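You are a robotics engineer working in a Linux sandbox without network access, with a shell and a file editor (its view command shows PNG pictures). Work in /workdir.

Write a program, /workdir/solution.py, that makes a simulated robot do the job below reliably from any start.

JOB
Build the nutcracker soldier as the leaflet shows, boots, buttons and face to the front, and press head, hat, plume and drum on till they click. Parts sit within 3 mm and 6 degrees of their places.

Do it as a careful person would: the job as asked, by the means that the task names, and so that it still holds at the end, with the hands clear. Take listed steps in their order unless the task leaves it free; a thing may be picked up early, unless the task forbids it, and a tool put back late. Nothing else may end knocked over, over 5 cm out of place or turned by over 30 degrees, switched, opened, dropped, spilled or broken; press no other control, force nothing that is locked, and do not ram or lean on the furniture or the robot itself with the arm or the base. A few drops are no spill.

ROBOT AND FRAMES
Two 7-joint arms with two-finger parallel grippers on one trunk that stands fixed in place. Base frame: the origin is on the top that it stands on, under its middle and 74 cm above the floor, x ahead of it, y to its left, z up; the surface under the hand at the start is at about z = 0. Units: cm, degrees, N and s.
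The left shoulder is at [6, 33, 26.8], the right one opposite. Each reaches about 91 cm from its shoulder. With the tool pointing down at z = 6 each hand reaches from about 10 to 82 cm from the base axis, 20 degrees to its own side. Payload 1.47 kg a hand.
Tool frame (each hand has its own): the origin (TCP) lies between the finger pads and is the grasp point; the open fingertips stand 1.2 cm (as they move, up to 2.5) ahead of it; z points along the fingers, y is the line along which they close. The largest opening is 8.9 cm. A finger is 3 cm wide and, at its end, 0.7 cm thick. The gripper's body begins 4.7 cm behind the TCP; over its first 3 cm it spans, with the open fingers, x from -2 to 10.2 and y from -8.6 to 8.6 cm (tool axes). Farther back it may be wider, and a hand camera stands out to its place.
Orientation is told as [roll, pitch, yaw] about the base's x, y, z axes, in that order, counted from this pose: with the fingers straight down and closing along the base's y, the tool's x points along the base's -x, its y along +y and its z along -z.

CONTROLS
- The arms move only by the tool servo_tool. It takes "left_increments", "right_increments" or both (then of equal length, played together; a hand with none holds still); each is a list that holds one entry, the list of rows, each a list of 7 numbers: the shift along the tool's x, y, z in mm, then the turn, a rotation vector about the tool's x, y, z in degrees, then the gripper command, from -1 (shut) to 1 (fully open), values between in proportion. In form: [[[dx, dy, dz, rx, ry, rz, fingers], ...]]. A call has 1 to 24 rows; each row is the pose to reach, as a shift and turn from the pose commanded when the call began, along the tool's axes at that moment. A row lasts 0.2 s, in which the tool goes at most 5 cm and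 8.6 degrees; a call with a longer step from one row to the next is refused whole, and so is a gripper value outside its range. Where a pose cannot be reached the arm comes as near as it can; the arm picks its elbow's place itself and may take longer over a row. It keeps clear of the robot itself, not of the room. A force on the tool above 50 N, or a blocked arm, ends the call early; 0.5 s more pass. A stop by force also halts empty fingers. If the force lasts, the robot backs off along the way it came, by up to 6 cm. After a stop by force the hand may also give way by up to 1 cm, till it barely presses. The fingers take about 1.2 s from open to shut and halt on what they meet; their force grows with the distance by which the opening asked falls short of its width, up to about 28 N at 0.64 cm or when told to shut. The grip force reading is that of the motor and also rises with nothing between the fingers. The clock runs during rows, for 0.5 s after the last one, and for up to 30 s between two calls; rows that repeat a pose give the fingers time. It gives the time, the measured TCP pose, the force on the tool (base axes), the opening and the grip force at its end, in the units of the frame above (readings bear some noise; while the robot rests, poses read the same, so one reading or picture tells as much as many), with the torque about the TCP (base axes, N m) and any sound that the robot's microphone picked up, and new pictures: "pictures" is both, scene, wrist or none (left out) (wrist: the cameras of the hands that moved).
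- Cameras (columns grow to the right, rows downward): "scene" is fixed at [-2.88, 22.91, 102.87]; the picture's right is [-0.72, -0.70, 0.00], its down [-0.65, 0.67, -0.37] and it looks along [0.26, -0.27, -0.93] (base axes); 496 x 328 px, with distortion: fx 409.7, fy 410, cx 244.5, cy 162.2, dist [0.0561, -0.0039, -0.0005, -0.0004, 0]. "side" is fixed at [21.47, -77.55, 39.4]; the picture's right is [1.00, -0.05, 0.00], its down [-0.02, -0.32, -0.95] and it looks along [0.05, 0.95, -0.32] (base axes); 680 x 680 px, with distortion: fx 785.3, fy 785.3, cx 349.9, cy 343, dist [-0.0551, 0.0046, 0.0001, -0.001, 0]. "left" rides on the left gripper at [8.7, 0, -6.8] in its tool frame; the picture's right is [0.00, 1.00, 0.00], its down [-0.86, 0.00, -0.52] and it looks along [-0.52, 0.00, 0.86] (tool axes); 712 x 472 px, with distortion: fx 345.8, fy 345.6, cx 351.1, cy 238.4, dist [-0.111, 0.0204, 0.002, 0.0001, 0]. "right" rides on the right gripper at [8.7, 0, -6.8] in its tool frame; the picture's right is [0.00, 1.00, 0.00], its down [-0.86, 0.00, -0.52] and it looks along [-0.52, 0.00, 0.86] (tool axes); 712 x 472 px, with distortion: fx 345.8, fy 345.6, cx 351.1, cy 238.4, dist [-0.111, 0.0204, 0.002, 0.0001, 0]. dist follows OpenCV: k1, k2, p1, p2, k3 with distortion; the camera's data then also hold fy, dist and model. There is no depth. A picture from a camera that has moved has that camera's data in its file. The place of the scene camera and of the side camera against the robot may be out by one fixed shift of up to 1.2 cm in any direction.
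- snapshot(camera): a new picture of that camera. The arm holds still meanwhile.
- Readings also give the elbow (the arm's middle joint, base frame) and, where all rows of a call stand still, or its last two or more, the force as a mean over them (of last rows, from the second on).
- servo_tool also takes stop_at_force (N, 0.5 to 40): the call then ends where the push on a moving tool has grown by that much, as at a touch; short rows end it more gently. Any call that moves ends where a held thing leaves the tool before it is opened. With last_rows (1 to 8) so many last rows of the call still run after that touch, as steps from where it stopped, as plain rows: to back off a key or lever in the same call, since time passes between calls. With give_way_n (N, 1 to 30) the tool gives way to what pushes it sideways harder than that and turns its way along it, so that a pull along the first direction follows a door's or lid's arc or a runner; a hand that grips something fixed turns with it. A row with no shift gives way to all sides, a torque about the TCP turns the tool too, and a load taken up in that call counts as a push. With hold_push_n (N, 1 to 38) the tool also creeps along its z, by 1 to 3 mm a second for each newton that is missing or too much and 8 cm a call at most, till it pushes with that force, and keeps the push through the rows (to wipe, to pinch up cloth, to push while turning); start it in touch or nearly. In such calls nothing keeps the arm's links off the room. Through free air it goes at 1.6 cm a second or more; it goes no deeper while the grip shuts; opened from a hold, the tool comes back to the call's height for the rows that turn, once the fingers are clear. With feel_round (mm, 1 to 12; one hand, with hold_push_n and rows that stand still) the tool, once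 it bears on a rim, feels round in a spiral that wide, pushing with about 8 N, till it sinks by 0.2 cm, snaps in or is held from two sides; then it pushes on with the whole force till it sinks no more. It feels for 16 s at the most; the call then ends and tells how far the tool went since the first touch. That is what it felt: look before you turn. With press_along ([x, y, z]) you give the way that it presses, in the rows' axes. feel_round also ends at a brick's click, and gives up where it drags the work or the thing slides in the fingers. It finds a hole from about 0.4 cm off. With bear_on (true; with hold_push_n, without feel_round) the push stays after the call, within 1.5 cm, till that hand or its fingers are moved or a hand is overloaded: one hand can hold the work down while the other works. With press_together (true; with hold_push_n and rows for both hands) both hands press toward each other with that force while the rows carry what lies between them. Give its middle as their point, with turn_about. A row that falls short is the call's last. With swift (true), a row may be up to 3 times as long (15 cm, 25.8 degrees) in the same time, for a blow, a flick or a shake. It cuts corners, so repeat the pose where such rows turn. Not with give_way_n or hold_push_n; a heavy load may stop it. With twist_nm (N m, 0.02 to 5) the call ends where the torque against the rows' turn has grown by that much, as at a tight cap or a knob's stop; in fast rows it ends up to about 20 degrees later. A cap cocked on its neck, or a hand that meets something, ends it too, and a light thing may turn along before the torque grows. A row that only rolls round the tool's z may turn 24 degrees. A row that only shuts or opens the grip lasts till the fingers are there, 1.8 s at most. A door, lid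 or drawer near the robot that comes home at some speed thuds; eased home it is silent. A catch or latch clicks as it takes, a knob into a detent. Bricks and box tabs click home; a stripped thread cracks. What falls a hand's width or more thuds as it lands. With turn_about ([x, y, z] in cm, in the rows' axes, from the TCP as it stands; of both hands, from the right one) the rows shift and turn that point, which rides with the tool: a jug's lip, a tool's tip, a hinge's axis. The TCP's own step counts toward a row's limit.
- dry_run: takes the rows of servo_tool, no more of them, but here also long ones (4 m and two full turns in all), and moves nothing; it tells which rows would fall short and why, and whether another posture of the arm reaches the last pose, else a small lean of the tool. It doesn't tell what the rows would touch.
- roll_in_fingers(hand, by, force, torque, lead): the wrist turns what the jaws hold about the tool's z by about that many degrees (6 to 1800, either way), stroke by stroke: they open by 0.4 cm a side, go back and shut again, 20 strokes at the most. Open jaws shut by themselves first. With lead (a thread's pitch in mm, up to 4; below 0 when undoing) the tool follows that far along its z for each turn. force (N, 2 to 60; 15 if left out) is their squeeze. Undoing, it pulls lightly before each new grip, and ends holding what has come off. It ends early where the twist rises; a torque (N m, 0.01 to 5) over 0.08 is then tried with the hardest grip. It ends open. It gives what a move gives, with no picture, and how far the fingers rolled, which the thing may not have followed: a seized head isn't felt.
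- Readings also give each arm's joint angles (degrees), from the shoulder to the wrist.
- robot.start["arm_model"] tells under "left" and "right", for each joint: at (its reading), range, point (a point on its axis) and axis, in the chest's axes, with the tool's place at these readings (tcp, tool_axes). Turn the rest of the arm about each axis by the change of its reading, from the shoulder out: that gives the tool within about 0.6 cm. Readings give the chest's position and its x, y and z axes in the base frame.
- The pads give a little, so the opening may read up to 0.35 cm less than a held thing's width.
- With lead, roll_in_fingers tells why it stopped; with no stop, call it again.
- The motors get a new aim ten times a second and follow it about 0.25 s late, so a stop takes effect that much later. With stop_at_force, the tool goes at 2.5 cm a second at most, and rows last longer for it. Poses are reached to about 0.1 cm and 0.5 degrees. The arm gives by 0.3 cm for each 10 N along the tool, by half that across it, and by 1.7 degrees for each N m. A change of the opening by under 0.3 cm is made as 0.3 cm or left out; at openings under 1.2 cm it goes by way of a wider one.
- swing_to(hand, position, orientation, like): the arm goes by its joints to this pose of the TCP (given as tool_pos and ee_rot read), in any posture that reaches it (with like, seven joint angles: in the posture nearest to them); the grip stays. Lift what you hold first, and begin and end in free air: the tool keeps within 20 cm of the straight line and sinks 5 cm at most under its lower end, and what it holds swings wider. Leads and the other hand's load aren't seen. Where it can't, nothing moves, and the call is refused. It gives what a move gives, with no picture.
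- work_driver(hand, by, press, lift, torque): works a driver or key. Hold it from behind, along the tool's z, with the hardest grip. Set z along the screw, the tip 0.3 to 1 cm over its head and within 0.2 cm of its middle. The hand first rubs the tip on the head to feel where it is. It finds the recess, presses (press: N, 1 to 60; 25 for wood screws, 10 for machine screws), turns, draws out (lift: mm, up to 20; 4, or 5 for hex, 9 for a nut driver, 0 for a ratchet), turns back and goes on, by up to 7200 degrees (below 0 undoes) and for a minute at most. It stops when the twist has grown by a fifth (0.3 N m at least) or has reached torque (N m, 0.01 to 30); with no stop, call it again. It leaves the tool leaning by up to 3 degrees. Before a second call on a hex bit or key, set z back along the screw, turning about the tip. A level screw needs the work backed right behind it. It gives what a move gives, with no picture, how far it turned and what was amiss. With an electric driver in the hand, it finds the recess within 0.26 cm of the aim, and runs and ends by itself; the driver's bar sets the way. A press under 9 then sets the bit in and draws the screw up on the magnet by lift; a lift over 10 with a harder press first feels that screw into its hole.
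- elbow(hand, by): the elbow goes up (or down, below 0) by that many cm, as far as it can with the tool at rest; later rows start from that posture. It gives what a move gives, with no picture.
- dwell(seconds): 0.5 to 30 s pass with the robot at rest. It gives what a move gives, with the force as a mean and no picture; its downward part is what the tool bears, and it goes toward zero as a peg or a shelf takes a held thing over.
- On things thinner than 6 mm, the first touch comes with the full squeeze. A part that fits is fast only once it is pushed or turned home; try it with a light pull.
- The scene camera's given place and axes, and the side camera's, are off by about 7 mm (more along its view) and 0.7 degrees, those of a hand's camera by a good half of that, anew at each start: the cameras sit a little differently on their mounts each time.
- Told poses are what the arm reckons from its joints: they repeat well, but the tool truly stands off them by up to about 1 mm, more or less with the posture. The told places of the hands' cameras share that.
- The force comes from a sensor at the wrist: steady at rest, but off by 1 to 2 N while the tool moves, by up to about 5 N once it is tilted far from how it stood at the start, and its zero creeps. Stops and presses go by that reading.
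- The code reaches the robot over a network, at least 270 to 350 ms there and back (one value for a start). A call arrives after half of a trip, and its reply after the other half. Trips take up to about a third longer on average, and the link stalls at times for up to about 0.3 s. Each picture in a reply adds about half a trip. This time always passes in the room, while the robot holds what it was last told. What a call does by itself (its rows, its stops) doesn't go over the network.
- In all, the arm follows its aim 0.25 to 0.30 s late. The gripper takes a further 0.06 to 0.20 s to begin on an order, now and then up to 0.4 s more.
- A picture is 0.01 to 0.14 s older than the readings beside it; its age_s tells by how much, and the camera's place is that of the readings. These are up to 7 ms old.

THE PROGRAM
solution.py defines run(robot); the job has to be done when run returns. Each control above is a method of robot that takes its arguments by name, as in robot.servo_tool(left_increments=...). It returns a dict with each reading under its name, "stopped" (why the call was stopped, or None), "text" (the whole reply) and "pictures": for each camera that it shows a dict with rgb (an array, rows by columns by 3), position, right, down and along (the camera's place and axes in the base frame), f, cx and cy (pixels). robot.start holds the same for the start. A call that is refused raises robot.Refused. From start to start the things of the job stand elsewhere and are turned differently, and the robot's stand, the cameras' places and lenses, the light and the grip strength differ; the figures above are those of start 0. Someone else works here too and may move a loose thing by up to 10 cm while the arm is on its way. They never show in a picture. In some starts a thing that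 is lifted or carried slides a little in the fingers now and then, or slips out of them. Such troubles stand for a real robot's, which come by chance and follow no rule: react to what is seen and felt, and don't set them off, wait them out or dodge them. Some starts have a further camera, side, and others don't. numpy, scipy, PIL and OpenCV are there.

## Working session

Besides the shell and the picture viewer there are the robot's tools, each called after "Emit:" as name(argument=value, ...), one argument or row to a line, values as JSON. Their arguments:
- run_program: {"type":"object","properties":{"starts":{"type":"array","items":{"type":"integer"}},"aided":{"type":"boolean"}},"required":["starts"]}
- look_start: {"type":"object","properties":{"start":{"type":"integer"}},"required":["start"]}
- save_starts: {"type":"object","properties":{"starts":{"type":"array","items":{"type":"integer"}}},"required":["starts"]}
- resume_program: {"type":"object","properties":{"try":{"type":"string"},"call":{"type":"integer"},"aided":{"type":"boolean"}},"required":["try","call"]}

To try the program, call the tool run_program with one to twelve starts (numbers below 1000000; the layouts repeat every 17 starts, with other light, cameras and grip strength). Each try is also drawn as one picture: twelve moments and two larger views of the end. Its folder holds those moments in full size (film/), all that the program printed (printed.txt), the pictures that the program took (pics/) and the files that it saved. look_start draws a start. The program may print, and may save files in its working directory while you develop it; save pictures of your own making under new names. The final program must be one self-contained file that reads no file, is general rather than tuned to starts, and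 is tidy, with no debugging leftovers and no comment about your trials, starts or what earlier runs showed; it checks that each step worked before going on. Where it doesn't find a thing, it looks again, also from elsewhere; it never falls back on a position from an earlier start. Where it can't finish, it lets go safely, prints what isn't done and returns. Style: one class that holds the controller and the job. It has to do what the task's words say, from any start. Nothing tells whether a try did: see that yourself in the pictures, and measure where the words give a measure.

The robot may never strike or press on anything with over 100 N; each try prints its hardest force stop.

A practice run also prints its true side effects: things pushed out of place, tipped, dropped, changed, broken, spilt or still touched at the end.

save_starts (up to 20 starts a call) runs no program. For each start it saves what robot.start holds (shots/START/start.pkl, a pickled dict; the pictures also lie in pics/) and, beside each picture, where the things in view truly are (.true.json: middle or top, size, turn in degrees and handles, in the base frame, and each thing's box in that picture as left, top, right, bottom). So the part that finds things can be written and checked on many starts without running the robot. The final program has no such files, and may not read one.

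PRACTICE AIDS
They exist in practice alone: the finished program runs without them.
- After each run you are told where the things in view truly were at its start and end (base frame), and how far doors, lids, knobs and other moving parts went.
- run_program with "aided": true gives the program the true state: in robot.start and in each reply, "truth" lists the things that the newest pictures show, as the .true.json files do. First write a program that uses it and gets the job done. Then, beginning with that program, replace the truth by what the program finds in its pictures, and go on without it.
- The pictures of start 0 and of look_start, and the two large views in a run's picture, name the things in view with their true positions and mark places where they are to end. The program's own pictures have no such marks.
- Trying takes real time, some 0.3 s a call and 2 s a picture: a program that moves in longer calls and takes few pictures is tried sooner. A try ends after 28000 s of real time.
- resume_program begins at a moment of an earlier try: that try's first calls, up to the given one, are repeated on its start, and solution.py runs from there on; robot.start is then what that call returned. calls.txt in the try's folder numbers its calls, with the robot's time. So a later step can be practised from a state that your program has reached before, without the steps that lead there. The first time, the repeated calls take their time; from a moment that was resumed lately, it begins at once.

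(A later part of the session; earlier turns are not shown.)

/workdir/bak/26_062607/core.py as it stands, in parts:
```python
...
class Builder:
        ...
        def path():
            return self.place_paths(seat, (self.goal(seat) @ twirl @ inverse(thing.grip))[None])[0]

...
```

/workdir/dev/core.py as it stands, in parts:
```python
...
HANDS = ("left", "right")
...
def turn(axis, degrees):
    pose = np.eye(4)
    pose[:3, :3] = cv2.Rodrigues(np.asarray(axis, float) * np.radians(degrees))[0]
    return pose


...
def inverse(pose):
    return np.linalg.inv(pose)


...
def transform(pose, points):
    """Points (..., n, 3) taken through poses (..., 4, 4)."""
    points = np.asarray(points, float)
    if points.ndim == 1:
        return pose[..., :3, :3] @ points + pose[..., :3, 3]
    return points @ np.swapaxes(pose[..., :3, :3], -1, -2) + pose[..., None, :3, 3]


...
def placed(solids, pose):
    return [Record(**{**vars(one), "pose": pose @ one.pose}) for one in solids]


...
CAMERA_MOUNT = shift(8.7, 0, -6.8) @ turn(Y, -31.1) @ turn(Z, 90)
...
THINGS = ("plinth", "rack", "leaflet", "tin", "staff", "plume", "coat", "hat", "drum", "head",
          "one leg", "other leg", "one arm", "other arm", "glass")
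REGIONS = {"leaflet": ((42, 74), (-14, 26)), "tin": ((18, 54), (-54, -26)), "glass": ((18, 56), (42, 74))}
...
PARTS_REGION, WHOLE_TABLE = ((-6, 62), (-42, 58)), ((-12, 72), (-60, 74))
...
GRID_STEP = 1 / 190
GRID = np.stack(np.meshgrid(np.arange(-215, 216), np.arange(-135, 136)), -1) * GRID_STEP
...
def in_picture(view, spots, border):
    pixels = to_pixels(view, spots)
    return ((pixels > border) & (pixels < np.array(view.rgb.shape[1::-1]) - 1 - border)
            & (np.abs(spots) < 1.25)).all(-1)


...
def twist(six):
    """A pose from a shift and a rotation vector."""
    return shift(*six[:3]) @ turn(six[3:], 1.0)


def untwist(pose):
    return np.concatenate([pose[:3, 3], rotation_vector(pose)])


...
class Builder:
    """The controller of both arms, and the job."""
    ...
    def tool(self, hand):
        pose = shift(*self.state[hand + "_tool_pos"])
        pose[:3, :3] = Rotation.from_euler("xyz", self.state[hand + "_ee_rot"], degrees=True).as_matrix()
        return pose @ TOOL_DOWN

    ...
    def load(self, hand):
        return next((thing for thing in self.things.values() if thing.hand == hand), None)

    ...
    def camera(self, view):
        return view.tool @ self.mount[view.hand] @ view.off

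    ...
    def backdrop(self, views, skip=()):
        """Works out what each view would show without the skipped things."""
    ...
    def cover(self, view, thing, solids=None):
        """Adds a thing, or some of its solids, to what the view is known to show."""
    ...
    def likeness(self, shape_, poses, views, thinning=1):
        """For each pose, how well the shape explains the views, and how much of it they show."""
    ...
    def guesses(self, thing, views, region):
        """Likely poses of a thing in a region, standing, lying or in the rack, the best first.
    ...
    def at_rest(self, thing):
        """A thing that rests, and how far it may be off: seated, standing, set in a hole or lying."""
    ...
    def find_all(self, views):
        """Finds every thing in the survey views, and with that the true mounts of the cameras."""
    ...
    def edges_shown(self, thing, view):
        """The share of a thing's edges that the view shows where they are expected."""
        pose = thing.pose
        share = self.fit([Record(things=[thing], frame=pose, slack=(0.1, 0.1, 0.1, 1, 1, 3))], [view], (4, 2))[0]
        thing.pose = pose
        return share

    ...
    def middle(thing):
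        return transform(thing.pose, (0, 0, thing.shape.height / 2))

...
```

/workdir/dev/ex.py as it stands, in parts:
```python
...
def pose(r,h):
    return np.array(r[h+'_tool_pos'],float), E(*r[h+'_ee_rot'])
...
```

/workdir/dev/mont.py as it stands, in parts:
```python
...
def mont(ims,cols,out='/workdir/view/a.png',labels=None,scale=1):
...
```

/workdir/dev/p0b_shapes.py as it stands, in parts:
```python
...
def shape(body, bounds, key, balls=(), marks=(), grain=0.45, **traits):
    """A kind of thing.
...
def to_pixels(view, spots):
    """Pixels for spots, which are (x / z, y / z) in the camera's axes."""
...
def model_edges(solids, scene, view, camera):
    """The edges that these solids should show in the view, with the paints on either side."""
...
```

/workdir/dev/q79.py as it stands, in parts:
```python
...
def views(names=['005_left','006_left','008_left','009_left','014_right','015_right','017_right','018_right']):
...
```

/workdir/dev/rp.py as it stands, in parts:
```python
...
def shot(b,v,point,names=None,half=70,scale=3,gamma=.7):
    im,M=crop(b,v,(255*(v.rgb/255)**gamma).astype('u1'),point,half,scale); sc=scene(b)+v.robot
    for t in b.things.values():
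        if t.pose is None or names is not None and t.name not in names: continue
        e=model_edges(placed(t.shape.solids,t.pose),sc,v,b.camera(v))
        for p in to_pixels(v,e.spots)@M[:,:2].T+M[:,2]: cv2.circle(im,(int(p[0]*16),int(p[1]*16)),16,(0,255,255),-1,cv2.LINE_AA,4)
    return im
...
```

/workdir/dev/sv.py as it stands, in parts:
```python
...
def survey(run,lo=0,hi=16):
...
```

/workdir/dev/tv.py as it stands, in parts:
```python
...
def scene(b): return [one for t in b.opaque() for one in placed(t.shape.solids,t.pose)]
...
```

```bash
cd /workdir/dev; export OMP_NUM_THREADS=1 OPENBLAS_NUM_THREADS=1; cat > q80.py <<'EOF'
from q79 import *
T,M=pickle.load(open('/workdir/runs/045_start159/cp13.pkl','rb'))[:2]
print('045 mounts',[untwist(inverse(CAMERA_MOUNT)@M[h]) for h in HANDS])
b,V=views()
ch=b.choose
def choose(t,poses,views):
    if t.name in('other leg','coat','head'):
        print(t.name,[untwist(inverse(CAMERA_MOUNT)@b.mount[h]) for h in HANDS])
        P=T[t.name]['pose']
        print([tuple(np.round(np.ravel(b.likeness(t.shape,P[None],[v])))) for v in views])
        if t.name=='other leg':
            print([untwist(v.off) for v in views])
            keep=t.pose; t.pose=P; ims=[]
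            for v in views:
                s=transform(inverse(b.camera(v)),b.middle(t))
                if in_picture(v,(s[:2]/s[2])[None],-20)[0]:
                    ims.append(shot(b,v,b.middle(t),[t.name],60,3))
                    c=((s[:2]/s[2]-GRID[0,0])/GRID_STEP).astype(int); 
                    pal=np.random.default_rng(1).integers(0,255,(40,3)).astype('u1')
                    im=np.pad(pal[v.behind],((60,60),(60,60),(0,0)))[c[1]+60-35:c[1]+60+35,c[0]+60-35:c[0]+60+35]
                    ims.append(cv2.resize(im,(360,360),interpolation=0))
            mont(ims,4); t.pose=keep
    r=ch(t,poses,views)
    if t.name in('other leg','coat','head'): print(' ->',r,b.likeness(t.shape,t.pose[None],views),b.edges_shown(t,views[2]))
    return r
b.choose=choose
b.find_all(V)
print(GRID_STEP,GRID.shape)
EOF
python q80.py; grep -n "^STAND" -B3 -A8 p0*.py; grep -n "MOUNT_SLACK\|ARM_SLACK" p0*.py
```

```text
045 mounts [array([-0.03, -0.1 , -0.41, -0.1 ,  0.03, -0.02]), array([-0.29,  0.4 , -0.97, -0.79,  0.07, -0.59])]
coat [array([ 0.08, -0.1 , -0.42, -0.1 , -0.15,  0.2 ]), array([-0.91,  0.64,  0.06,  0.36,  0.93,  0.08])]
[(np.float64(0.0), np.float64(0.0)), (np.float64(0.0), np.float64(0.0)), (np.float64(464.0), np.float64(458.0)), (np.float64(0.0), np.float64(0.0)), (np.float64(0.0), np.float64(0.0)), (np.float64(1695.0), np.float64(1156.0)), (np.float64(500.0), np.float64(472.0)), (np.float64(0.0), np.float64(0.0))]
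 -> False (array([3451.85]), array([2155.25])) 0.4
head [array([ 0.08, -0.1 , -0.42, -0.1 , -0.15,  0.2 ]), array([-0.91,  0.64,  0.06,  0.36,  0.93,  0.08])]
[(np.float64(-240.0), np.float64(430.0)), (np.float64(0.0), np.float64(0.0)), (np.float64(73.0), np.float64(452.0)), (np.float64(-40.0), np.float64(158.0)), (np.float64(248.0), np.float64(665.0)), (np.float64(425.0), np.float64(430.0)), (np.float64(270.0), np.float64(350.0)), (np.float64(611.0), np.float64(439.0))]
 -> False (array([1463.94]), array([2889.89])) 0.5
other leg [array([ 0.08, -0.1 , -0.42, -0.1 , -0.15,  0.2 ]), array([-0.91,  0.64,  0.06,  0.36,  0.93,  0.08])]
[(np.float64(0.0), np.float64(0.0)), (np.float64(69.0), np.float64(64.0)), (np.float64(156.0), np.float64(165.0)), (np.float64(222.0), np.float64(199.0)), (np.float64(0.0), np.float64(0.0)), (np.float64(0.0), np.float64(0.0)), (np.float64(-363.0), np.float64(221.0)), (np.float64(-8.0), np.float64(9.0))]
[array([-0.  ,  0.01,  0.  , -0.01, -0.01,  0.  ]), array([-0.  , -0.01,  0.  ,  0.01, -0.01, -0.  ]), array([-0.  ,  0.01,  0.01, -0.02,  0.  , -0.01]), array([ 0.01, -0.01, -0.01,  0.01,  0.01,  0.01]), array([-0.  ,  0.01, -0.01, -0.01,  0.01, -0.  ]), array([0., 0., 0., 0., 0., 0.]), array([ 0.  ,  0.  ,  0.01, -0.01,  0.02, -0.  ]), array([-0.  , -0.01,  0.  ,  0.02, -0.01,  0.01])]
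 -> False (array([181.87]), array([100.91])) 0.0
0.005263157894736842 (271, 431, 2)
p0_head.py-232-CAMERA_MOUNT = shift(8.7, 0, -6.8) @ turn(Y, -31.1) @ turn(Z, 90)
p0_head.py-233-
p0_head.py-234-# The camera post between the arms, and the feet of the arms.
p0_head.py:235:STAND = [rod(0, 8.6, 5.4, sides=16), block((-12.6, 7.9), (-2.8, 2.8), (8.4, 11.2)),
p0_head.py-236-         rod(0, 90, 2.1, at=shift(-0.3, 0, 10.5) @ turn(Y, -15.0), sides=12)]
p0_head.py:237:STAND += [one for y in (33, -33) for one in placed(
p0_head.py-238-    [rod(0, 1.2, 6.5, sides=16), rod(0, 24, 5.0, sides=16), block((-10, 0), (-3, 3), (0, 6))], shift(6, y))]
p0_head.py-239-# The wall to the left, and the wall ahead as counted from the leaflet that stands at it.
p0_head.py-240-SIDE_WALL, BACK_WALL = block((-60, 90), (83, 99), (0, 150)), block((11, 30), (-90, 90), (0, 150))
p0_head.py-241-LINK = block((-5, 5), (-5, 5), (-5, 5), rounding=3.5)
p0_head.py-242-
p0_head.py-243-
p0_head.py-244-def fingertip(opening):
p0_head.py-245-    """How far the fingertips stand ahead of the TCP: the fingers ride on swinging links."""
p0b_shapes.py:270:ARM_SLACK = np.array([0.025] * 3 + [0.035] * 3)
p0b_shapes.py:271:MOUNT_SLACK = np.array([0.35, 0.35, 0.6, 0.35, 0.35, 0.35])
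```

View /workdir/view/a.png

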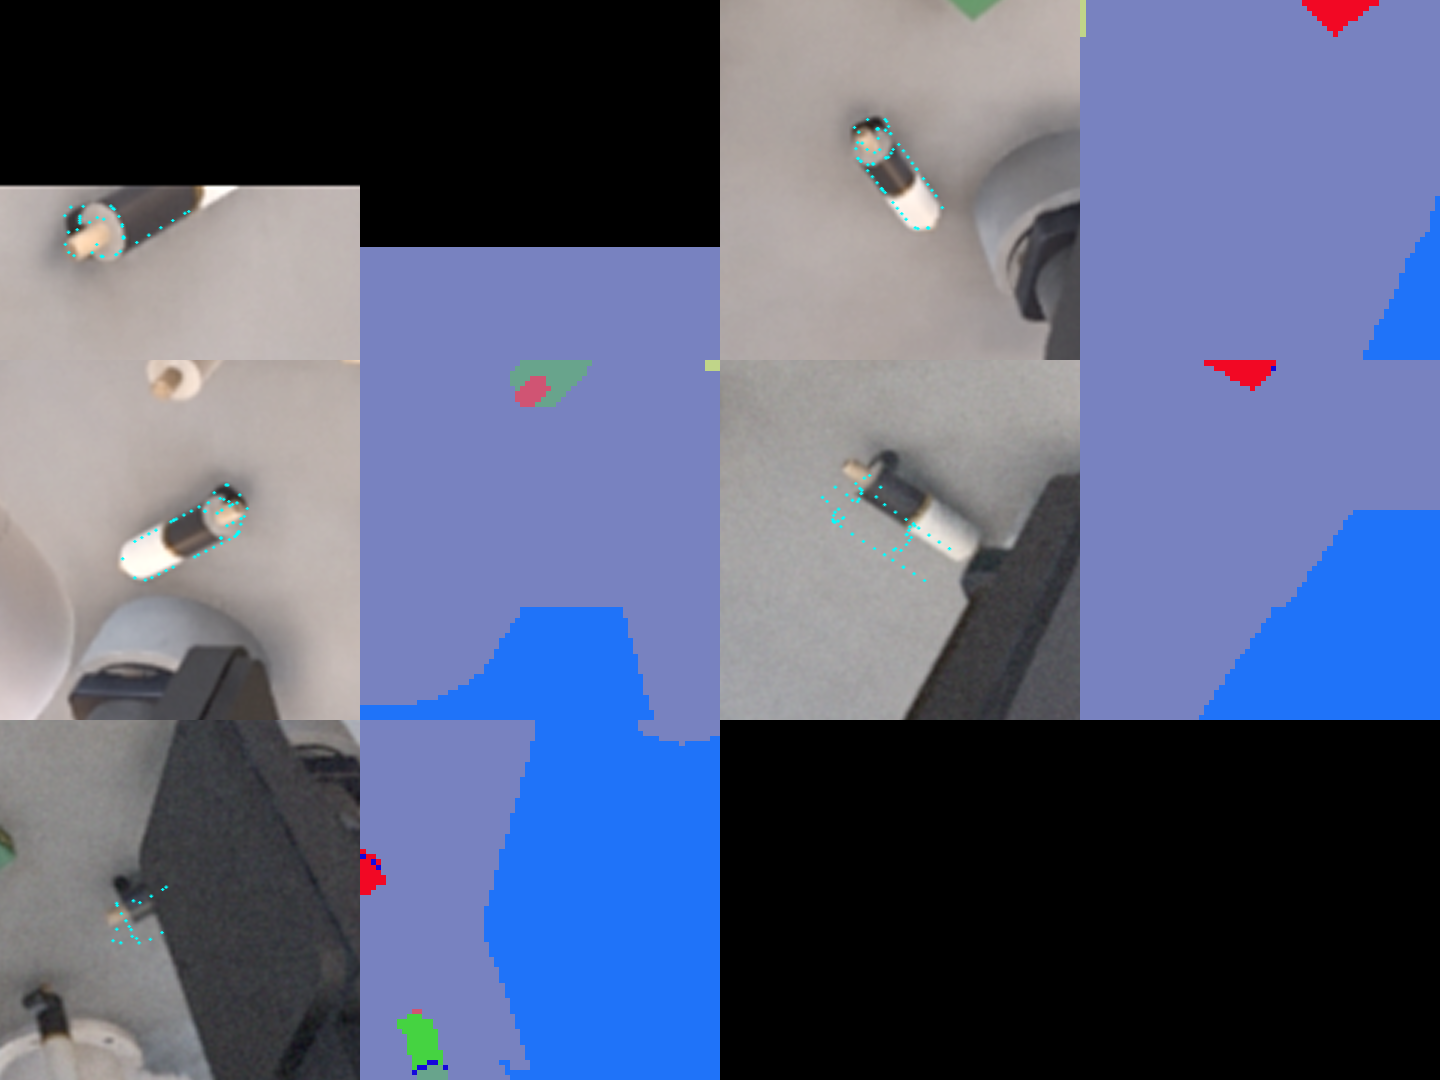

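```bash
cd /workdir/dev; export OMP_NUM_THREADS=1 OPENBLAS_NUM_THREADS=1; cat > q81.py <<'EOF'
from q79 import *
b,V=views()
fit=b.fit
class Stop(Exception): pass
def f(groups,views,reaches,calibrate=False):
    if calibrate:
        ims=[shot(b,v,b.middle(b.things['plinth'])*.5+.5*b.middle(b.things['rack']),['plinth','rack'],130,1.5) if 0 else None for v in views]
        def snap(): 
            out=[]
            for v in views[4:]:
                im=v.rgb.copy(); sc=scene(b)+v.robot
                for t in (b.things['plinth'],b.things['rack']):
                    e=model_edges(placed(t.shape.solids,t.pose),sc,v,b.camera(v))
                    for p in to_pixels(v,e.spots): cv2.circle(im,(int(p[0]*16),int(p[1]*16)),14,(255,0,255),-1,cv2.LINE_AA,4)
                out.append(im)
            return out
        A=snap(); r=fit(groups,views,reaches,calibrate); B=snap(); print(r,[g.score for g in groups])
        mont([x for k in (0,2,3) for x in (A[k],B[k])],2); raise Stop
    return fit(groups,views,reaches,calibrate)
b.fit=f
try: b.find_all(V)
except Stop: pass
EOF
python q81.py; cat sv.py | head -50; ls -la surveys.pkl; grep -n "def match_edges" -A45 p0b_shapes.py
```

```text
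[np.float64(0.8235294117647058), np.float64(0.7792207792207793)] [np.float64(725.8333893441155), np.float64(448.9603547684798)]
"""survey views of a logged run, with a fresh builder"""
from rp import *
def survey(run,lo=0,hi=16):
    L=loadp(run); b=Builder(Record(start=pickle.load(open(f'/workdir/runs/{run}/start.pkl','rb')))); V=[]; truth=[]
    b.note=lambda *a:None
    for t,r in L[1:]:
        if r['n']>hi or len(V)==8: break
        if r['n']<lo: continue
        if 'left_tool_pos' in r: b.state=r
        for h,p in r.get('pictures',{}).items(): V.append(b.view_from(h,p)); truth+=r.get('truth',[])
    return b,V,truth
if __name__=='__main__':
    run,name=sys.argv[1],sys.argv[2].replace('_',' '); b,V,truth=survey(run)
    choose=b.choose
    def ch(t,poses,views):
        if t.name==name:
            for p in poses:
                t.pose=p; m0=b.likeness(t.shape,p[None],views); s=b.fit([b.at_rest(t)],views,(4,2))[0]; m=b.likeness(t.shape,t.pose[None],views)
                print(b.middle(t),'tilt %.0f'%angle_between(p[:3,2],Z),'merit0 %.0f merit %.0f shown %.0f share %.2f'%(m0[0][0],m[0][0],m[1][0],s),[round(b.likeness(t.shape,t.pose[None],[v])[0][0]) for v in views],[round(b.likeness(t.shape,t.pose[None],[v])[1][0]) for v in views])
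        return choose(t,poses,views)
    b.choose=ch; ks=b.key_spots
    def k(*a):
        s=ks(*a)
        if a[0] is SHAPES[name.split()[-1]].key[0]: print('spots',s.tolist())
        return s
    b.key_spots=k
    b.find_all(V); print([(t.name,t.lost) for t in b.lost_things()]); print([x for x in truth if name.split()[-1] in x['name']][:3])
-rw-r--r-- 1 agent agent 875 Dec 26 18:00 surveys.pkl
391:def match_edges(view, edges, reach):
392-    """Finds each edge in the picture within so many pixels: sets its 'found' and its 'weight'."""
393-    pixel, count = 1 / view.focal[0], len(edges.spots)
394-    offsets = np.arange(-reach - 3, reach + 3.1, 0.5)
395-    probes = edges.spots[:, None] + pixel * offsets[:, None] * edges.across[:, None]
396-    aside = 1.2 * pixel * edges.across[:, None, ::-1] * [-1, 1]
397-    profile = np.mean([cv2.remap(view.rgb, to_pixels(view, probes + side * aside), None, cv2.INTER_CUBIC,
398-                                 borderMode=cv2.BORDER_REPLICATE) for side in (-1, 0, 1)], axis=0)
399-    slope = 2 * np.linalg.norm(ndimage.gaussian_filter1d(profile, 1.6, axis=1, order=1), axis=2)
400-    strength = slope / (profile.mean(2) + 30)
401-    table = cv2.remap(view.table, np.float32((edges.spots[:, None] - GRID[0, 0]) / (4 * GRID_STEP) - 0.4), None,
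402-                      cv2.INTER_LINEAR, borderMode=cv2.BORDER_REPLICATE)
403-    costs, each = paint_costs(tones(profile) - table), np.arange(count)
404-    doubt = 0
405-    for paints, step in zip(np.minimum(edges.paints, ANY), (4, -4)):
406-        excess = np.roll(costs[paints, each] - costs[ANY], step, axis=1)
407-        doubt += np.minimum(excess, np.where(np.isin(paints, (TABLE, ROOM)), 2.0, 4.0)[:, None])
408-    peaks = (slope >= np.roll(slope, 1, 1)) & (slope > np.roll(slope, -1, 1)) & (np.abs(offsets) <= reach)
409-    merit = peaks * np.minimum(strength, 0.1) * np.exp(-(offsets / reach) ** 2 - 0.4 * doubt)
410-    best = merit.argmax(1).clip(1, len(offsets) - 2)
411-    before, here, after = (slope[each, best + step] for step in (-1, 0, 1))
412-    offset = offsets[best] + 0.25 * (before - after) / np.minimum(before - 2 * here + after, -1e-6)
413-    edges.found = edges.spots + pixel * offset.clip(-reach, reach)[:, None] * edges.across
414-    edges.weight = (np.clip((strength[each, best] - 0.015) / 0.04, 0, 1) * (merit[each, best] > 0)
415-                    / (1 + (doubt[each, best] / 4) ** 2))
416-
417-
418-def edge_rates(view, edges, pose):
419-    """Sets the edges' misses in pixels; gives their rates for the thing, the view and the mount."""
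420-    seen = transform(pose, edges.points)
421-    spots = seen[:, :2] / seen[:, 2:]
422-    edges.miss = view.focal[0] * np.sum((edges.found - spots) * edges.across, 1)
423-    rate = view.focal[0] * np.column_stack([edges.across, -np.sum(edges.across * spots, 1)]) / seen[:, 2:]
424-    own = rate @ pose[:3, :3]
425-    camera = -np.hstack([rate, np.radians(np.cross(seen, rate))])
426-    return np.hstack([own, np.radians(np.cross(edges.points, own)), camera, camera])
427-
428-
429-def twist(six):
430-    """A pose from a shift and a rotation vector."""
431-    return shift(*six[:3]) @ turn(six[3:], 1.0)
432-
433-
434-def untwist(pose):
435-    return np.concatenate([pose[:3, 3], rotation_vector(pose)])
436-
```

View /workdir/view/a.png

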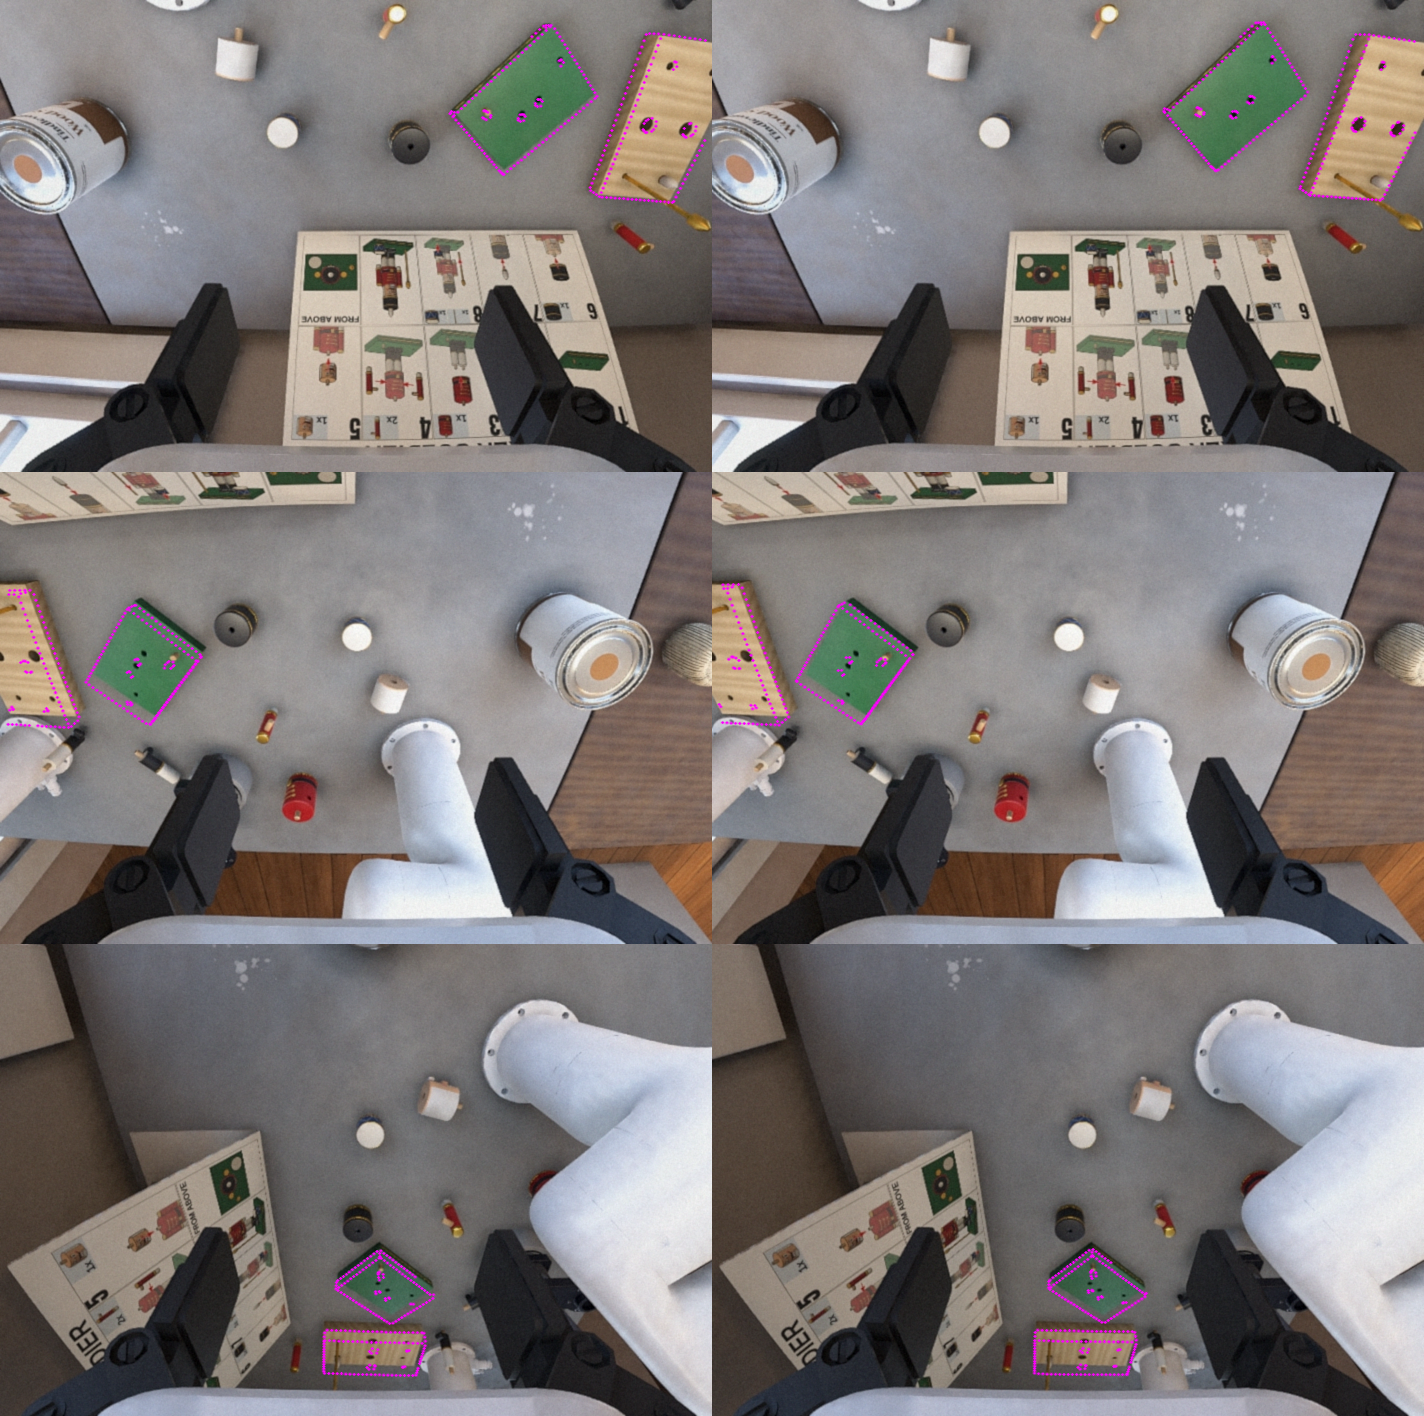

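```bash
cd /workdir/dev; export OMP_NUM_THREADS=1 OPENBLAS_NUM_THREADS=1; cat > q82.py <<'EOF'
from sv import *
import re
out={}
for f in sorted(glob.glob('/workdir/runs/*/notes.txt')):
    run=f.split('/')[-2]
    if not os.path.exists(f'/workdir/runs/{run}/log.pkl'): continue
    m=[l for l in open(f) if ' mount ' in l]
    if not m: continue
    v=[float(x) for x in re.findall(r'-?\d+\.\d*',m[0].split('mount')[1])]
    if len(v)==12: out[int(run.split('start')[1])]=(run,np.array(v))
A=np.array([v for _,v in out.values()]).reshape(-1,6); print(len(out),A.mean(0),A.std(0),np.abs(A).max(0))
print([(r,os.path.getsize(f'/workdir/runs/{r}/log.pkl')>>20) for r,_ in out.values()])
pickle.dump(out,open('mounts.pkl','wb'))
EOF
python q82.py; df -h /workdir | tail -1; free -g | head -2
```

```text
84 [ 0.02  0.04  0.04 -0.13 -0.02  0.01] [0.26 0.22 0.5  0.21 0.25 0.24] [0.81 0.68 1.45 0.58 0.93 0.61]
[('029_start1', 141), ('021_start14', 268), ('021_start15', 98), ('021_start16', 142), ('022_start2', 77), ('029_start3', 146), ('029_start4', 151), ('019_start6', 145), ('021_start8', 178), ('027_start9', 107), ('029_start0', 150), ('019_start10', 160), ('019_start11', 156), ('019_start12', 109), ('028_start5', 90), ('021_start7', 167), ('021_start13', 36), ('024_start1000', 297), ('024_start1001', 146), ('026_start1002', 196), ('024_start1003', 304), ('026_start1004', 206), ('026_start1005', 324), ('031_start1006', 162), ('024_start1007', 159), ('031_start106', 219), ('026_start109', 196), ('026_start1008', 272), ('026_start1009', 210), ('031_start101', 449), ('031_start103', 234), ('031_start105', 221), ('030_start1010', 194), ('030_start1011', 217), ('031_start1012', 317), ('031_start107', 251), ('031_start108', 218), ('031_start110', 222), ('030_start111', 226), ('031_start112',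 230), ('032_start1013', 257), ('032_start1014', 251), ('032_start1015', 251), ('032_start113', 271), ('032_start114', 142), ('033_start115', 130), ('032_start116', 138), ('033_start117', 126), ('032_start118', 145), ('032_start119', 161), ('033_start121', 166), ('033_start122', 150), ('033_start123', 150), ('033_start124', 116), ('034_start126', 142), ('033_start127', 162), ('034_start120', 143), ('034_start125', 148), ('034_start128', 137), ('034_start129', 153), ('034_start130', 240), ('034_start131', 127), ('034_start132', 148), ('034_start133', 133), ('034_start134', 134), ('036_start1016', 229), ('036_start1017', 217), ('036_start1018', 256), ('036_start1019', 152), ('036_start1020', 183), ('036_start1021', 172), ('036_start1022', 745), ('036_start1023', 305), ('043_start1038', 124), ('043_start1039', 71), ('042_start1045', 157), ('042_start1046', 202), ('042_start1048', 153), ('042_start1049', 206), ('043_start1050', 63), ('043_start1051', 90), ('042_start1053', 151), ('042_start1065', 163), ('043_start1042', 84)]
/dev/vda        252G   44G   38G  54% /
               total        used        free      shared  buff/cache   available
Mem:               3           0           3           0           0           3
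```

```bash
cd /workdir/dev; export OMP_NUM_THREADS=1 OPENBLAS_NUM_THREADS=1; mkdir -p /workdir/sv; cat > q83.py <<'EOF'
from sv import *
out=pickle.load(open('mounts.pkl','rb'))
def head(run,count=24):
    f=open(f'/workdir/runs/{run}/log.pkl','rb'); L=[]
    try:
        while len(L)<count: L.append(pickle.load(f))
    except Exception: pass
    return L
import sv
sv.loadp=head
for s,(run,v) in out.items():
    try:
        b,V,truth=survey(run,0,22)
    except Exception as e: print(run,e); continue
    if len(V)<8: print(run,len(V)); continue
    start={k:x for k,x in b.robot.start.items() if k!='pictures'}
    pickle.dump((start,V,v,truth),open(f'/workdir/sv/{s}.pkl','wb'))
from q79 import views
b,V=views()
pickle.dump(({k:x for k,x in b.robot.start.items() if k!='pictures'},V,np.array([-0.03,-0.1,-0.41,-0.1,0.03,-0.02,-0.29,0.4,-0.97,-0.79,0.07,-0.59]),[]),open('/workdir/sv/159.pkl','wb'))
EOF
time python q83.py; ls /workdir/sv | wc -l
cat > q84.py <<'EOF'
from dev import *
import copy
TILTS=np.array([turn(X,a)@turn(Y,c) for a in np.arange(-2,2.1,.5) for c in np.arange(-2,2.1,.5)])
def load(s,seed,scale):
    start,V,v,truth=pickle.load(open(f'/workdir/sv/{s}.pkl','rb'))
    b=Builder(Record(start=start)); b.note=lambda *a:None
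    true={h:CAMERA_MOUNT@twist(v[6*k:6*k+6]) for k,h in enumerate(HANDS)}
    rng=np.random.default_rng(seed*100000+s)
    if scale and s!=159: b.mount={h:true[h]@twist(scale*rng.normal(size=6)*[.26,.26,.5,.27,.27,.27]) for h in HANDS}
    return b,V,true,truth
def err(b,V,true):
    out=[]
    pts=np.array([(x,y,0) for x in (0,20,40) for y in (-30,-10,10,30)],float)
    for h in HANDS:
        e=[]
        for v in V:
            if v.hand!=h: continue
            a=transform(inverse(v.tool@true[h]),pts); c=transform(inverse(v.tool@b.mount[h]),pts)
            ok=in_picture(v,a[:,:2]/a[:,2:],0)
            e+=list(346*np.linalg.norm(a[:,:2]/a[:,2:]-c[:,:2]/c[:,2:],axis=1)[ok])
        out.append(np.sqrt(np.mean(np.square(e))))
    return np.array(out)
def aim(b,V,slabs):
    b.backdrop(V,skip=THINGS)
    for h in HANDS:
        merit=sum(b.likeness(s.shape,b.camera(v)@inverse(b.camera(v)@TILTS)@s.pose,[v])[0] for v in V if v.hand==h for s in slabs)
        b.mount[h]=b.mount[h]@TILTS[merit.argmax()]
if __name__=='__main__':
    part=int(sys.argv[1]); S=sorted(int(f[:-4]) for f in os.listdir('/workdir/sv')); S.remove(159); S=([159]+S)[part::2]
    for s in S[:int(sys.argv[2])]:
        b,V,true,truth=load(s,1,2.0); t0=time.time(); e0=err(b,V,true)
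        b.backdrop(V); slabs=[b.things['plinth'],b.things['rack']]
        for t in slabs:
            t.pose=b.guesses(t,V,PARTS_REGION)[0]; b.choose(t,[t.pose],V) if t.shape.tilts else 0
            for v in V: b.cover(v,t)
        t=b.things['leaflet']; t.pose=b.guesses(t,V,REGIONS['leaflet'])[0]
        P=[t.pose for t in slabs]; M=dict(b.mount); res=[]
        for var in range(3):
            for t,p in zip(slabs,P): t.pose=p
            b.mount=dict(M)
            for v in V: v.off=np.eye(4)
            if var==2: aim(b,V,slabs)
            sh=b.fit([b.at_rest(t) for t in slabs],V,(20,14,10,7,5,3) if var==1 else (10,7,5,3),calibrate=True)
            res.append('%s %.2f'%(np.round(err(b,V,true),1),min(sh)))
        print(s,np.round(e0,1),'|',' | '.join(res),'%.0fs'%(time.time()-t0),flush=True)
EOF
(timeout 500 python q84.py 0 43 > o0.txt 2>&1 &  timeout 500 python q84.py 1 43 > o1.txt 2>&1; wait); cat o0.txt o1.txt
```

```text
85
159 [2.  8.7] | [1.1 7.5] 0.78 | [0.2 0.3] 0.94 | [0.2 0.3] 0.94 2s
1 [4.6 2.3] | [0.5 0.2] 0.94 | [0.5 0.2] 0.94 | [0.5 0.2] 0.94 2s
3 [5.  3.2] | [0.6 0.9] 0.94 | [0.6 0.9] 0.95 | [0.6 0.9] 0.95 2s
5 [5.4 9.4] | [0.5 0.3] 0.86 | [0.4 0.3] 0.85 | [0.4 0.4] 0.86 2s
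7 [ 8.2 12.9] | [0.5 1.3] 0.84 | [0.4 0.3] 0.92 | [0.7 0.4] 0.93 2s
9 [11.9 11.3] | [0.5 0.8] 0.77 | [0.5 0.8] 0.77 | [0.2 0.8] 0.77 2s
11 [8.2 5.5] | [0.2 0.8] 0.95 | [0.2 0.8] 0.95 | [0.2 0.8] 0.95 2s
13 [9.3 8.8] | [0.2 0.3] 0.95 | [0.2 0.3] 0.95 | [0.5 0.3] 0.95 2s
15 [12.5  5.2] | [3.1 0.6] 0.56 | [0.2 0.7] 0.81 | [0.5 0.7] 0.81 2s
101 [6.5 6.3] | [0.3 0.5] 0.95 | [0.3 0.5] 0.95 | [0.5 0.5] 0.95 2s
105 [13.1  5.2] | [0.8 0.5] 0.80 | [0.2 0.4] 0.92 | [0.3 0.5] 0.92 2s
107 [6.5 5.9] | [0.3 0.3] 0.92 | [0.3 0.3] 0.92 | [0.3 0.3] 0.92 2s
109 [9.6 7.5] | [0.5 0.4] 0.80 | [0.5 0.4] 0.80 | [0.3 0.3] 0.80 2s
111 [14.4 12.7] | [1.6 5. ] 0.62 | [0.2 0.2] 0.79 | [0.2 0.2] 0.78 3s
113 [4.3 7.1] | [0.4 0.6] 0.94 | [0.4 0.6] 0.94 | [0.4 0.6] 0.94 3s
115 [5.6 3.8] | [0.2 0.3] 0.95 | [0.2 0.3] 0.95 | [0.2 0.3] 0.95 3s
117 [ 4.4 12.1] | [0.4 0.4] 0.82 | [0.4 0.4] 0.82 | [0.4 0.4] 0.82 2s
119 [6.1 7.9] | [0.2 0.3] 0.97 | [0.2 0.3] 0.97 | [0.4 0.3] 0.97 3s
121 [6.2 6. ] | [0.2 0.6] 0.78 | [0.2 0.6] 0.78 | [0.2 0.6] 0.78 3s
123 [9.  4.5] | [0.1 0.4] 0.80 | [0.1 0.4] 0.80 | [0.2 0.4] 0.80 3s
125 [6.3 8.1] | [0.3 0.4] 0.92 | [0.3 0.4] 0.92 | [0.4 0.4] 0.91 3s
127 [5.3 7.4] | [0.3 0.4] 0.97 | [0.3 0.4] 0.97 | [0.4 0.4] 0.97 3s
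129 [ 6.6 10.9] | [0.2 0.8] 0.86 | [0.1 0.2] 0.91 | [0.2 0.3] 0.90 3s
131 [6.3 9.5] | [0.7 1.7] 0.84 | [0.4 0.4] 0.92 | [0.3 0.4] 0.93 2s
133 [8.3 8.2] | [0.4 0.4] 0.91 | [0.4 0.4] 0.91 | [0.3 0.4] 0.91 2s
1000 [9.4 8.5] | [0.1 0.4] 0.79 | [0.1 0.4] 0.79 | [0.3 0.3] 0.79 2s
1002 [3.3 8.8] | [0.2 0.3] 0.91 | [0.2 0.3] 0.91 | [0.3 0.3] 0.91 3s
1004 [ 9.9 11.9] | [0.4 0.3] 0.82 | [0.4 0.3] 0.82 | [0.5 0.3] 0.82 3s
1006 [6.1 5.3] | [0.2 0.2] 0.94 | [0.2 0.2] 0.94 | [0.3 0.2] 0.94 3s
1008 [6.1 8.9] | [0.2 0.3] 0.80 | [0.3 0.3] 0.81 | [0.2 0.3] 0.80 2s
1010 [ 6.3 10.4] | [0.4 0.3] 0.90 | [0.4 0.3] 0.90 | [0.4 0.4] 0.90 2s
1012 [6.1 6.6] | [0.3 0.4] 0.88 | [0.3 0.4] 0.88 | [0.3 0.4] 0.88 3s
1014 [7.  7.4] | [0.4 0.4] 0.90 | [0.4 0.4] 0.90 | [0.4 0.4] 0.90 3s
1016 [7.7 9.8] | [0.4 0.4] 0.96 | [0.3 0.4] 0.95 | [0.5 0.4] 0.95 2s
1018 [6.6 8.6] | [0.1 1.8] 0.78 | [0.2 0.4] 0.80 | [0.3 1.9] 0.78 2s
1020 [8.8 4.7] | [0.2 0.2] 0.96 | [0.2 0.3] 0.96 | [0.2 0.3] 0.96 3s
1022 [10.6  7.1] | [0.3 0.4] 0.75 | [0.3 0.4] 0.75 | [0.4 0.4] 0.75 3s
1038 [ 8.9 18.3] | [ 0.3 10.3] 0.58 | [0.2 0.5] 0.80 | [0.3 0.5] 0.80 3s
1042 [9.4 5.3] | [0.4 0.3] 0.81 | [0.4 0.3] 0.81 | [0.3 0.3] 0.81 3s
1046 [ 3.6 11.6] | [0.2 0.4] 0.88 | [0.2 0.4] 0.88 | [0.2 0.4] 0.88 3s
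1049 [6.5 9.3] | [0.3 0.3] 0.89 | [0.3 0.3] 0.89 | [0.3 0.3] 0.89 2s
1051 [5.5 8.4] | [0.2 1.6] 0.76 | [0.2 0.8] 0.79 | [0.3 0.7] 0.79 2s
1065 [5.  9.7] | [1.6 5.6] 0.85 | [0.2 0.3] 0.93 | [0.3 0.3] 0.93 3s
0 [12.6  9.3] | [5.2 1.9] 0.58 | [0.7 0.5] 0.79 | [0.7 0.6] 0.79 2s
2 [ 1.8 10.2] | [0.6 0.3] 0.93 | [0.6 0.3] 0.92 | [0.6 0.3] 0.92 2s
4 [10.8  4.9] | [0.5 0.7] 0.94 | [0.5 0.7] 0.94 | [0.6 0.7] 0.94 2s
6 [ 5.  10.9] | [0.3 0.4] 0.95 | [0.3 0.4] 0.96 | [0.3 0.3] 0.96 2s
8 [12.3  8.1] | [0.2 0.7] 0.83 | [0.2 0.7] 0.83 | [0.5 0.6] 0.83 2s
10 [7.7 8.9] | [0.3 0.6] 0.93 | [0.3 0.6] 0.92 | [0.4 0.6] 0.92 2s
12 [7.9 9.4] | [0.3 0.5] 0.92 | [0.3 0.5] 0.92 | [0.3 0.5] 0.92 2s
14 [ 4.4 12.1] | [0.5 0.3] 0.92 | [0.5 0.3] 0.92 | [0.6 0.2] 0.92 2s
16 [13.1 11.6] | [4.9 2.1] 0.54 | [0.4 0.6] 0.81 | [0.4 0.6] 0.81 2s
103 [8.2 4.5] | [0.3 0.6] 0.96 | [0.3 0.6] 0.96 | [0.4 0.6] 0.96 2s
106 [10.6  7.6] | [0.3 0.4] 0.78 | [0.3 0.4] 0.78 | [0.4 0.4] 0.78 3s
108 [15.9 19.4] | [ 5.7 13.7] 0.49 | [0.3 0.2] 0.88 | [0.8 0.3] 0.88 2s
110 [14.3 15.4] | [2.2 3.3] 0.66 | [0.3 0.3] 0.98 | [0.4 0.3] 0.98 2s
112 [7.8 8.9] | [0.3 0.3] 0.91 | [0.3 0.3] 0.91 | [0.4 0.3] 0.91 3s
114 [8.4 6.2] | [0.4 0.1] 0.93 | [0.4 0.1] 0.93 | [0.3 0.1] 0.94 2s
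116 [10.4  7.1] | [0.6 0.8] 0.93 | [0.6 0.8] 0.93 | [0.8 0.8] 0.93 3s
118 [18.7 12.7] | [11.8  5.7] 0.46 | [0.2 0.2] 0.92 | [0.4 0.2] 0.92 3s
120 [5.7 8.1] | [0.5 0.4] 0.93 | [0.5 0.4] 0.93 | [0.5 0.4] 0.93 3s
122 [ 3.3 18.2] | [1.1 9. ] 0.72 | [0.6 0.5] 0.93 | [0.6 0.6] 0.93 2s
124 [7.9 6.9] | [0.3 0.3] 0.94 | [0.3 0.3] 0.94 | [0.3 0.3] 0.94 2s
126 [ 7.8 10.1] | [0.4 0.4] 0.94 | [0.4 0.4] 0.94 | [0.5 0.4] 0.94 2s
128 [9.4 5.9] | [0.3 0.4] 0.80 | [0.3 0.4] 0.79 | [0.5 0.4] 0.79 2s
130 [11.5  9.4] | [1.  0.7] 0.78 | [1.  0.7] 0.78 | [1.  0.7] 0.78 2s
132 [15.2  7.7] | [0.9 1.9] 0.79 | [0.3 0.5] 0.82 | [0.6 1.3] 0.77 2s
134 [6.9 5.8] | [1.3 2.9] 0.77 | [0.3 0.8] 0.83 | [0.3 0.7] 0.83 2s
1001 [13.8  8.6] | [0.8 0.7] 0.81 | [0.8 0.6] 0.81 | [0.6 0.6] 0.81 2s
1003 [4.3 9. ] | [0.1 0.4] 0.97 | [0.1 0.4] 0.97 | [0.3 0.4] 0.97 2s
1005 [4.7 8.6] | [0.2 0.7] 0.79 | [0.2 0.7] 0.79 | [0.3 0.7] 0.79 3s
1007 [7.2 7.9] | [0.6 0.6] 0.80 | [0.6 0.6] 0.80 | [0.7 0.6] 0.79 2s
1009 [11.4  6.5] | [0.3 0.5] 0.95 | [0.3 0.5] 0.95 | [0.4 0.6] 0.95 3s
1011 [11.5 12.6] | [0.5 1.9] 0.74 | [0.6 0.3] 0.82 | [0.5 0.3] 0.82 3s
1013 [ 9.2 12.2] | [0.3 0.3] 0.82 | [0.3 0.3] 0.82 | [0.4 0.3] 0.82 3s
1015 [10.   4.5] | [0.5 0.3] 0.90 | [0.5 0.3] 0.90 | [0.5 0.3] 0.90 3s
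1017 [7.9 9.9] | [0.3 0.7] 0.92 | [0.3 0.7] 0.91 | [0.2 0.6] 0.91 2s
1019 [14.2 10.3] | [0.2 0.3] 0.80 | [0.2 0.3] 0.80 | [0.2 0.3] 0.80 3s
1021 [15.8  6.9] | [7.7 3.4] 0.56 | [0.3 0.6] 0.81 | [0.5 0.6] 0.81 3s
1023 [5.8 9.6] | [0.6 1.3] 0.95 | [0.6 1.3] 0.95 | [0.5 1.4] 0.95 3s
1039 [7.2 6.4] | [0.5 0.3] 0.89 | [0.5 0.3] 0.89 | [0.5 0.3] 0.89 3s
1045 [ 6.7 10.3] | [0.3 0.5] 0.82 | [0.3 0.5] 0.82 | [0.2 0.5] 0.82 3s
1048 [ 7.2 12.3] | [0.3 1.7] 0.87 | [0.3 0.5] 0.92 | [0.3 0.5] 0.91 3s
1050 [3.  8.2] | [0.6 0.4] 0.82 | [0.6 0.4] 0.82 | [0.6 0.5] 0.82 3s
1053 [8.  2.2] | [0.3 0.6] 0.91 | [0.3 0.6] 0.91 | [0.3 0.6] 0.91 3s
real	0m6.980s
user	0m4.620s
sys	0m0.985s
```

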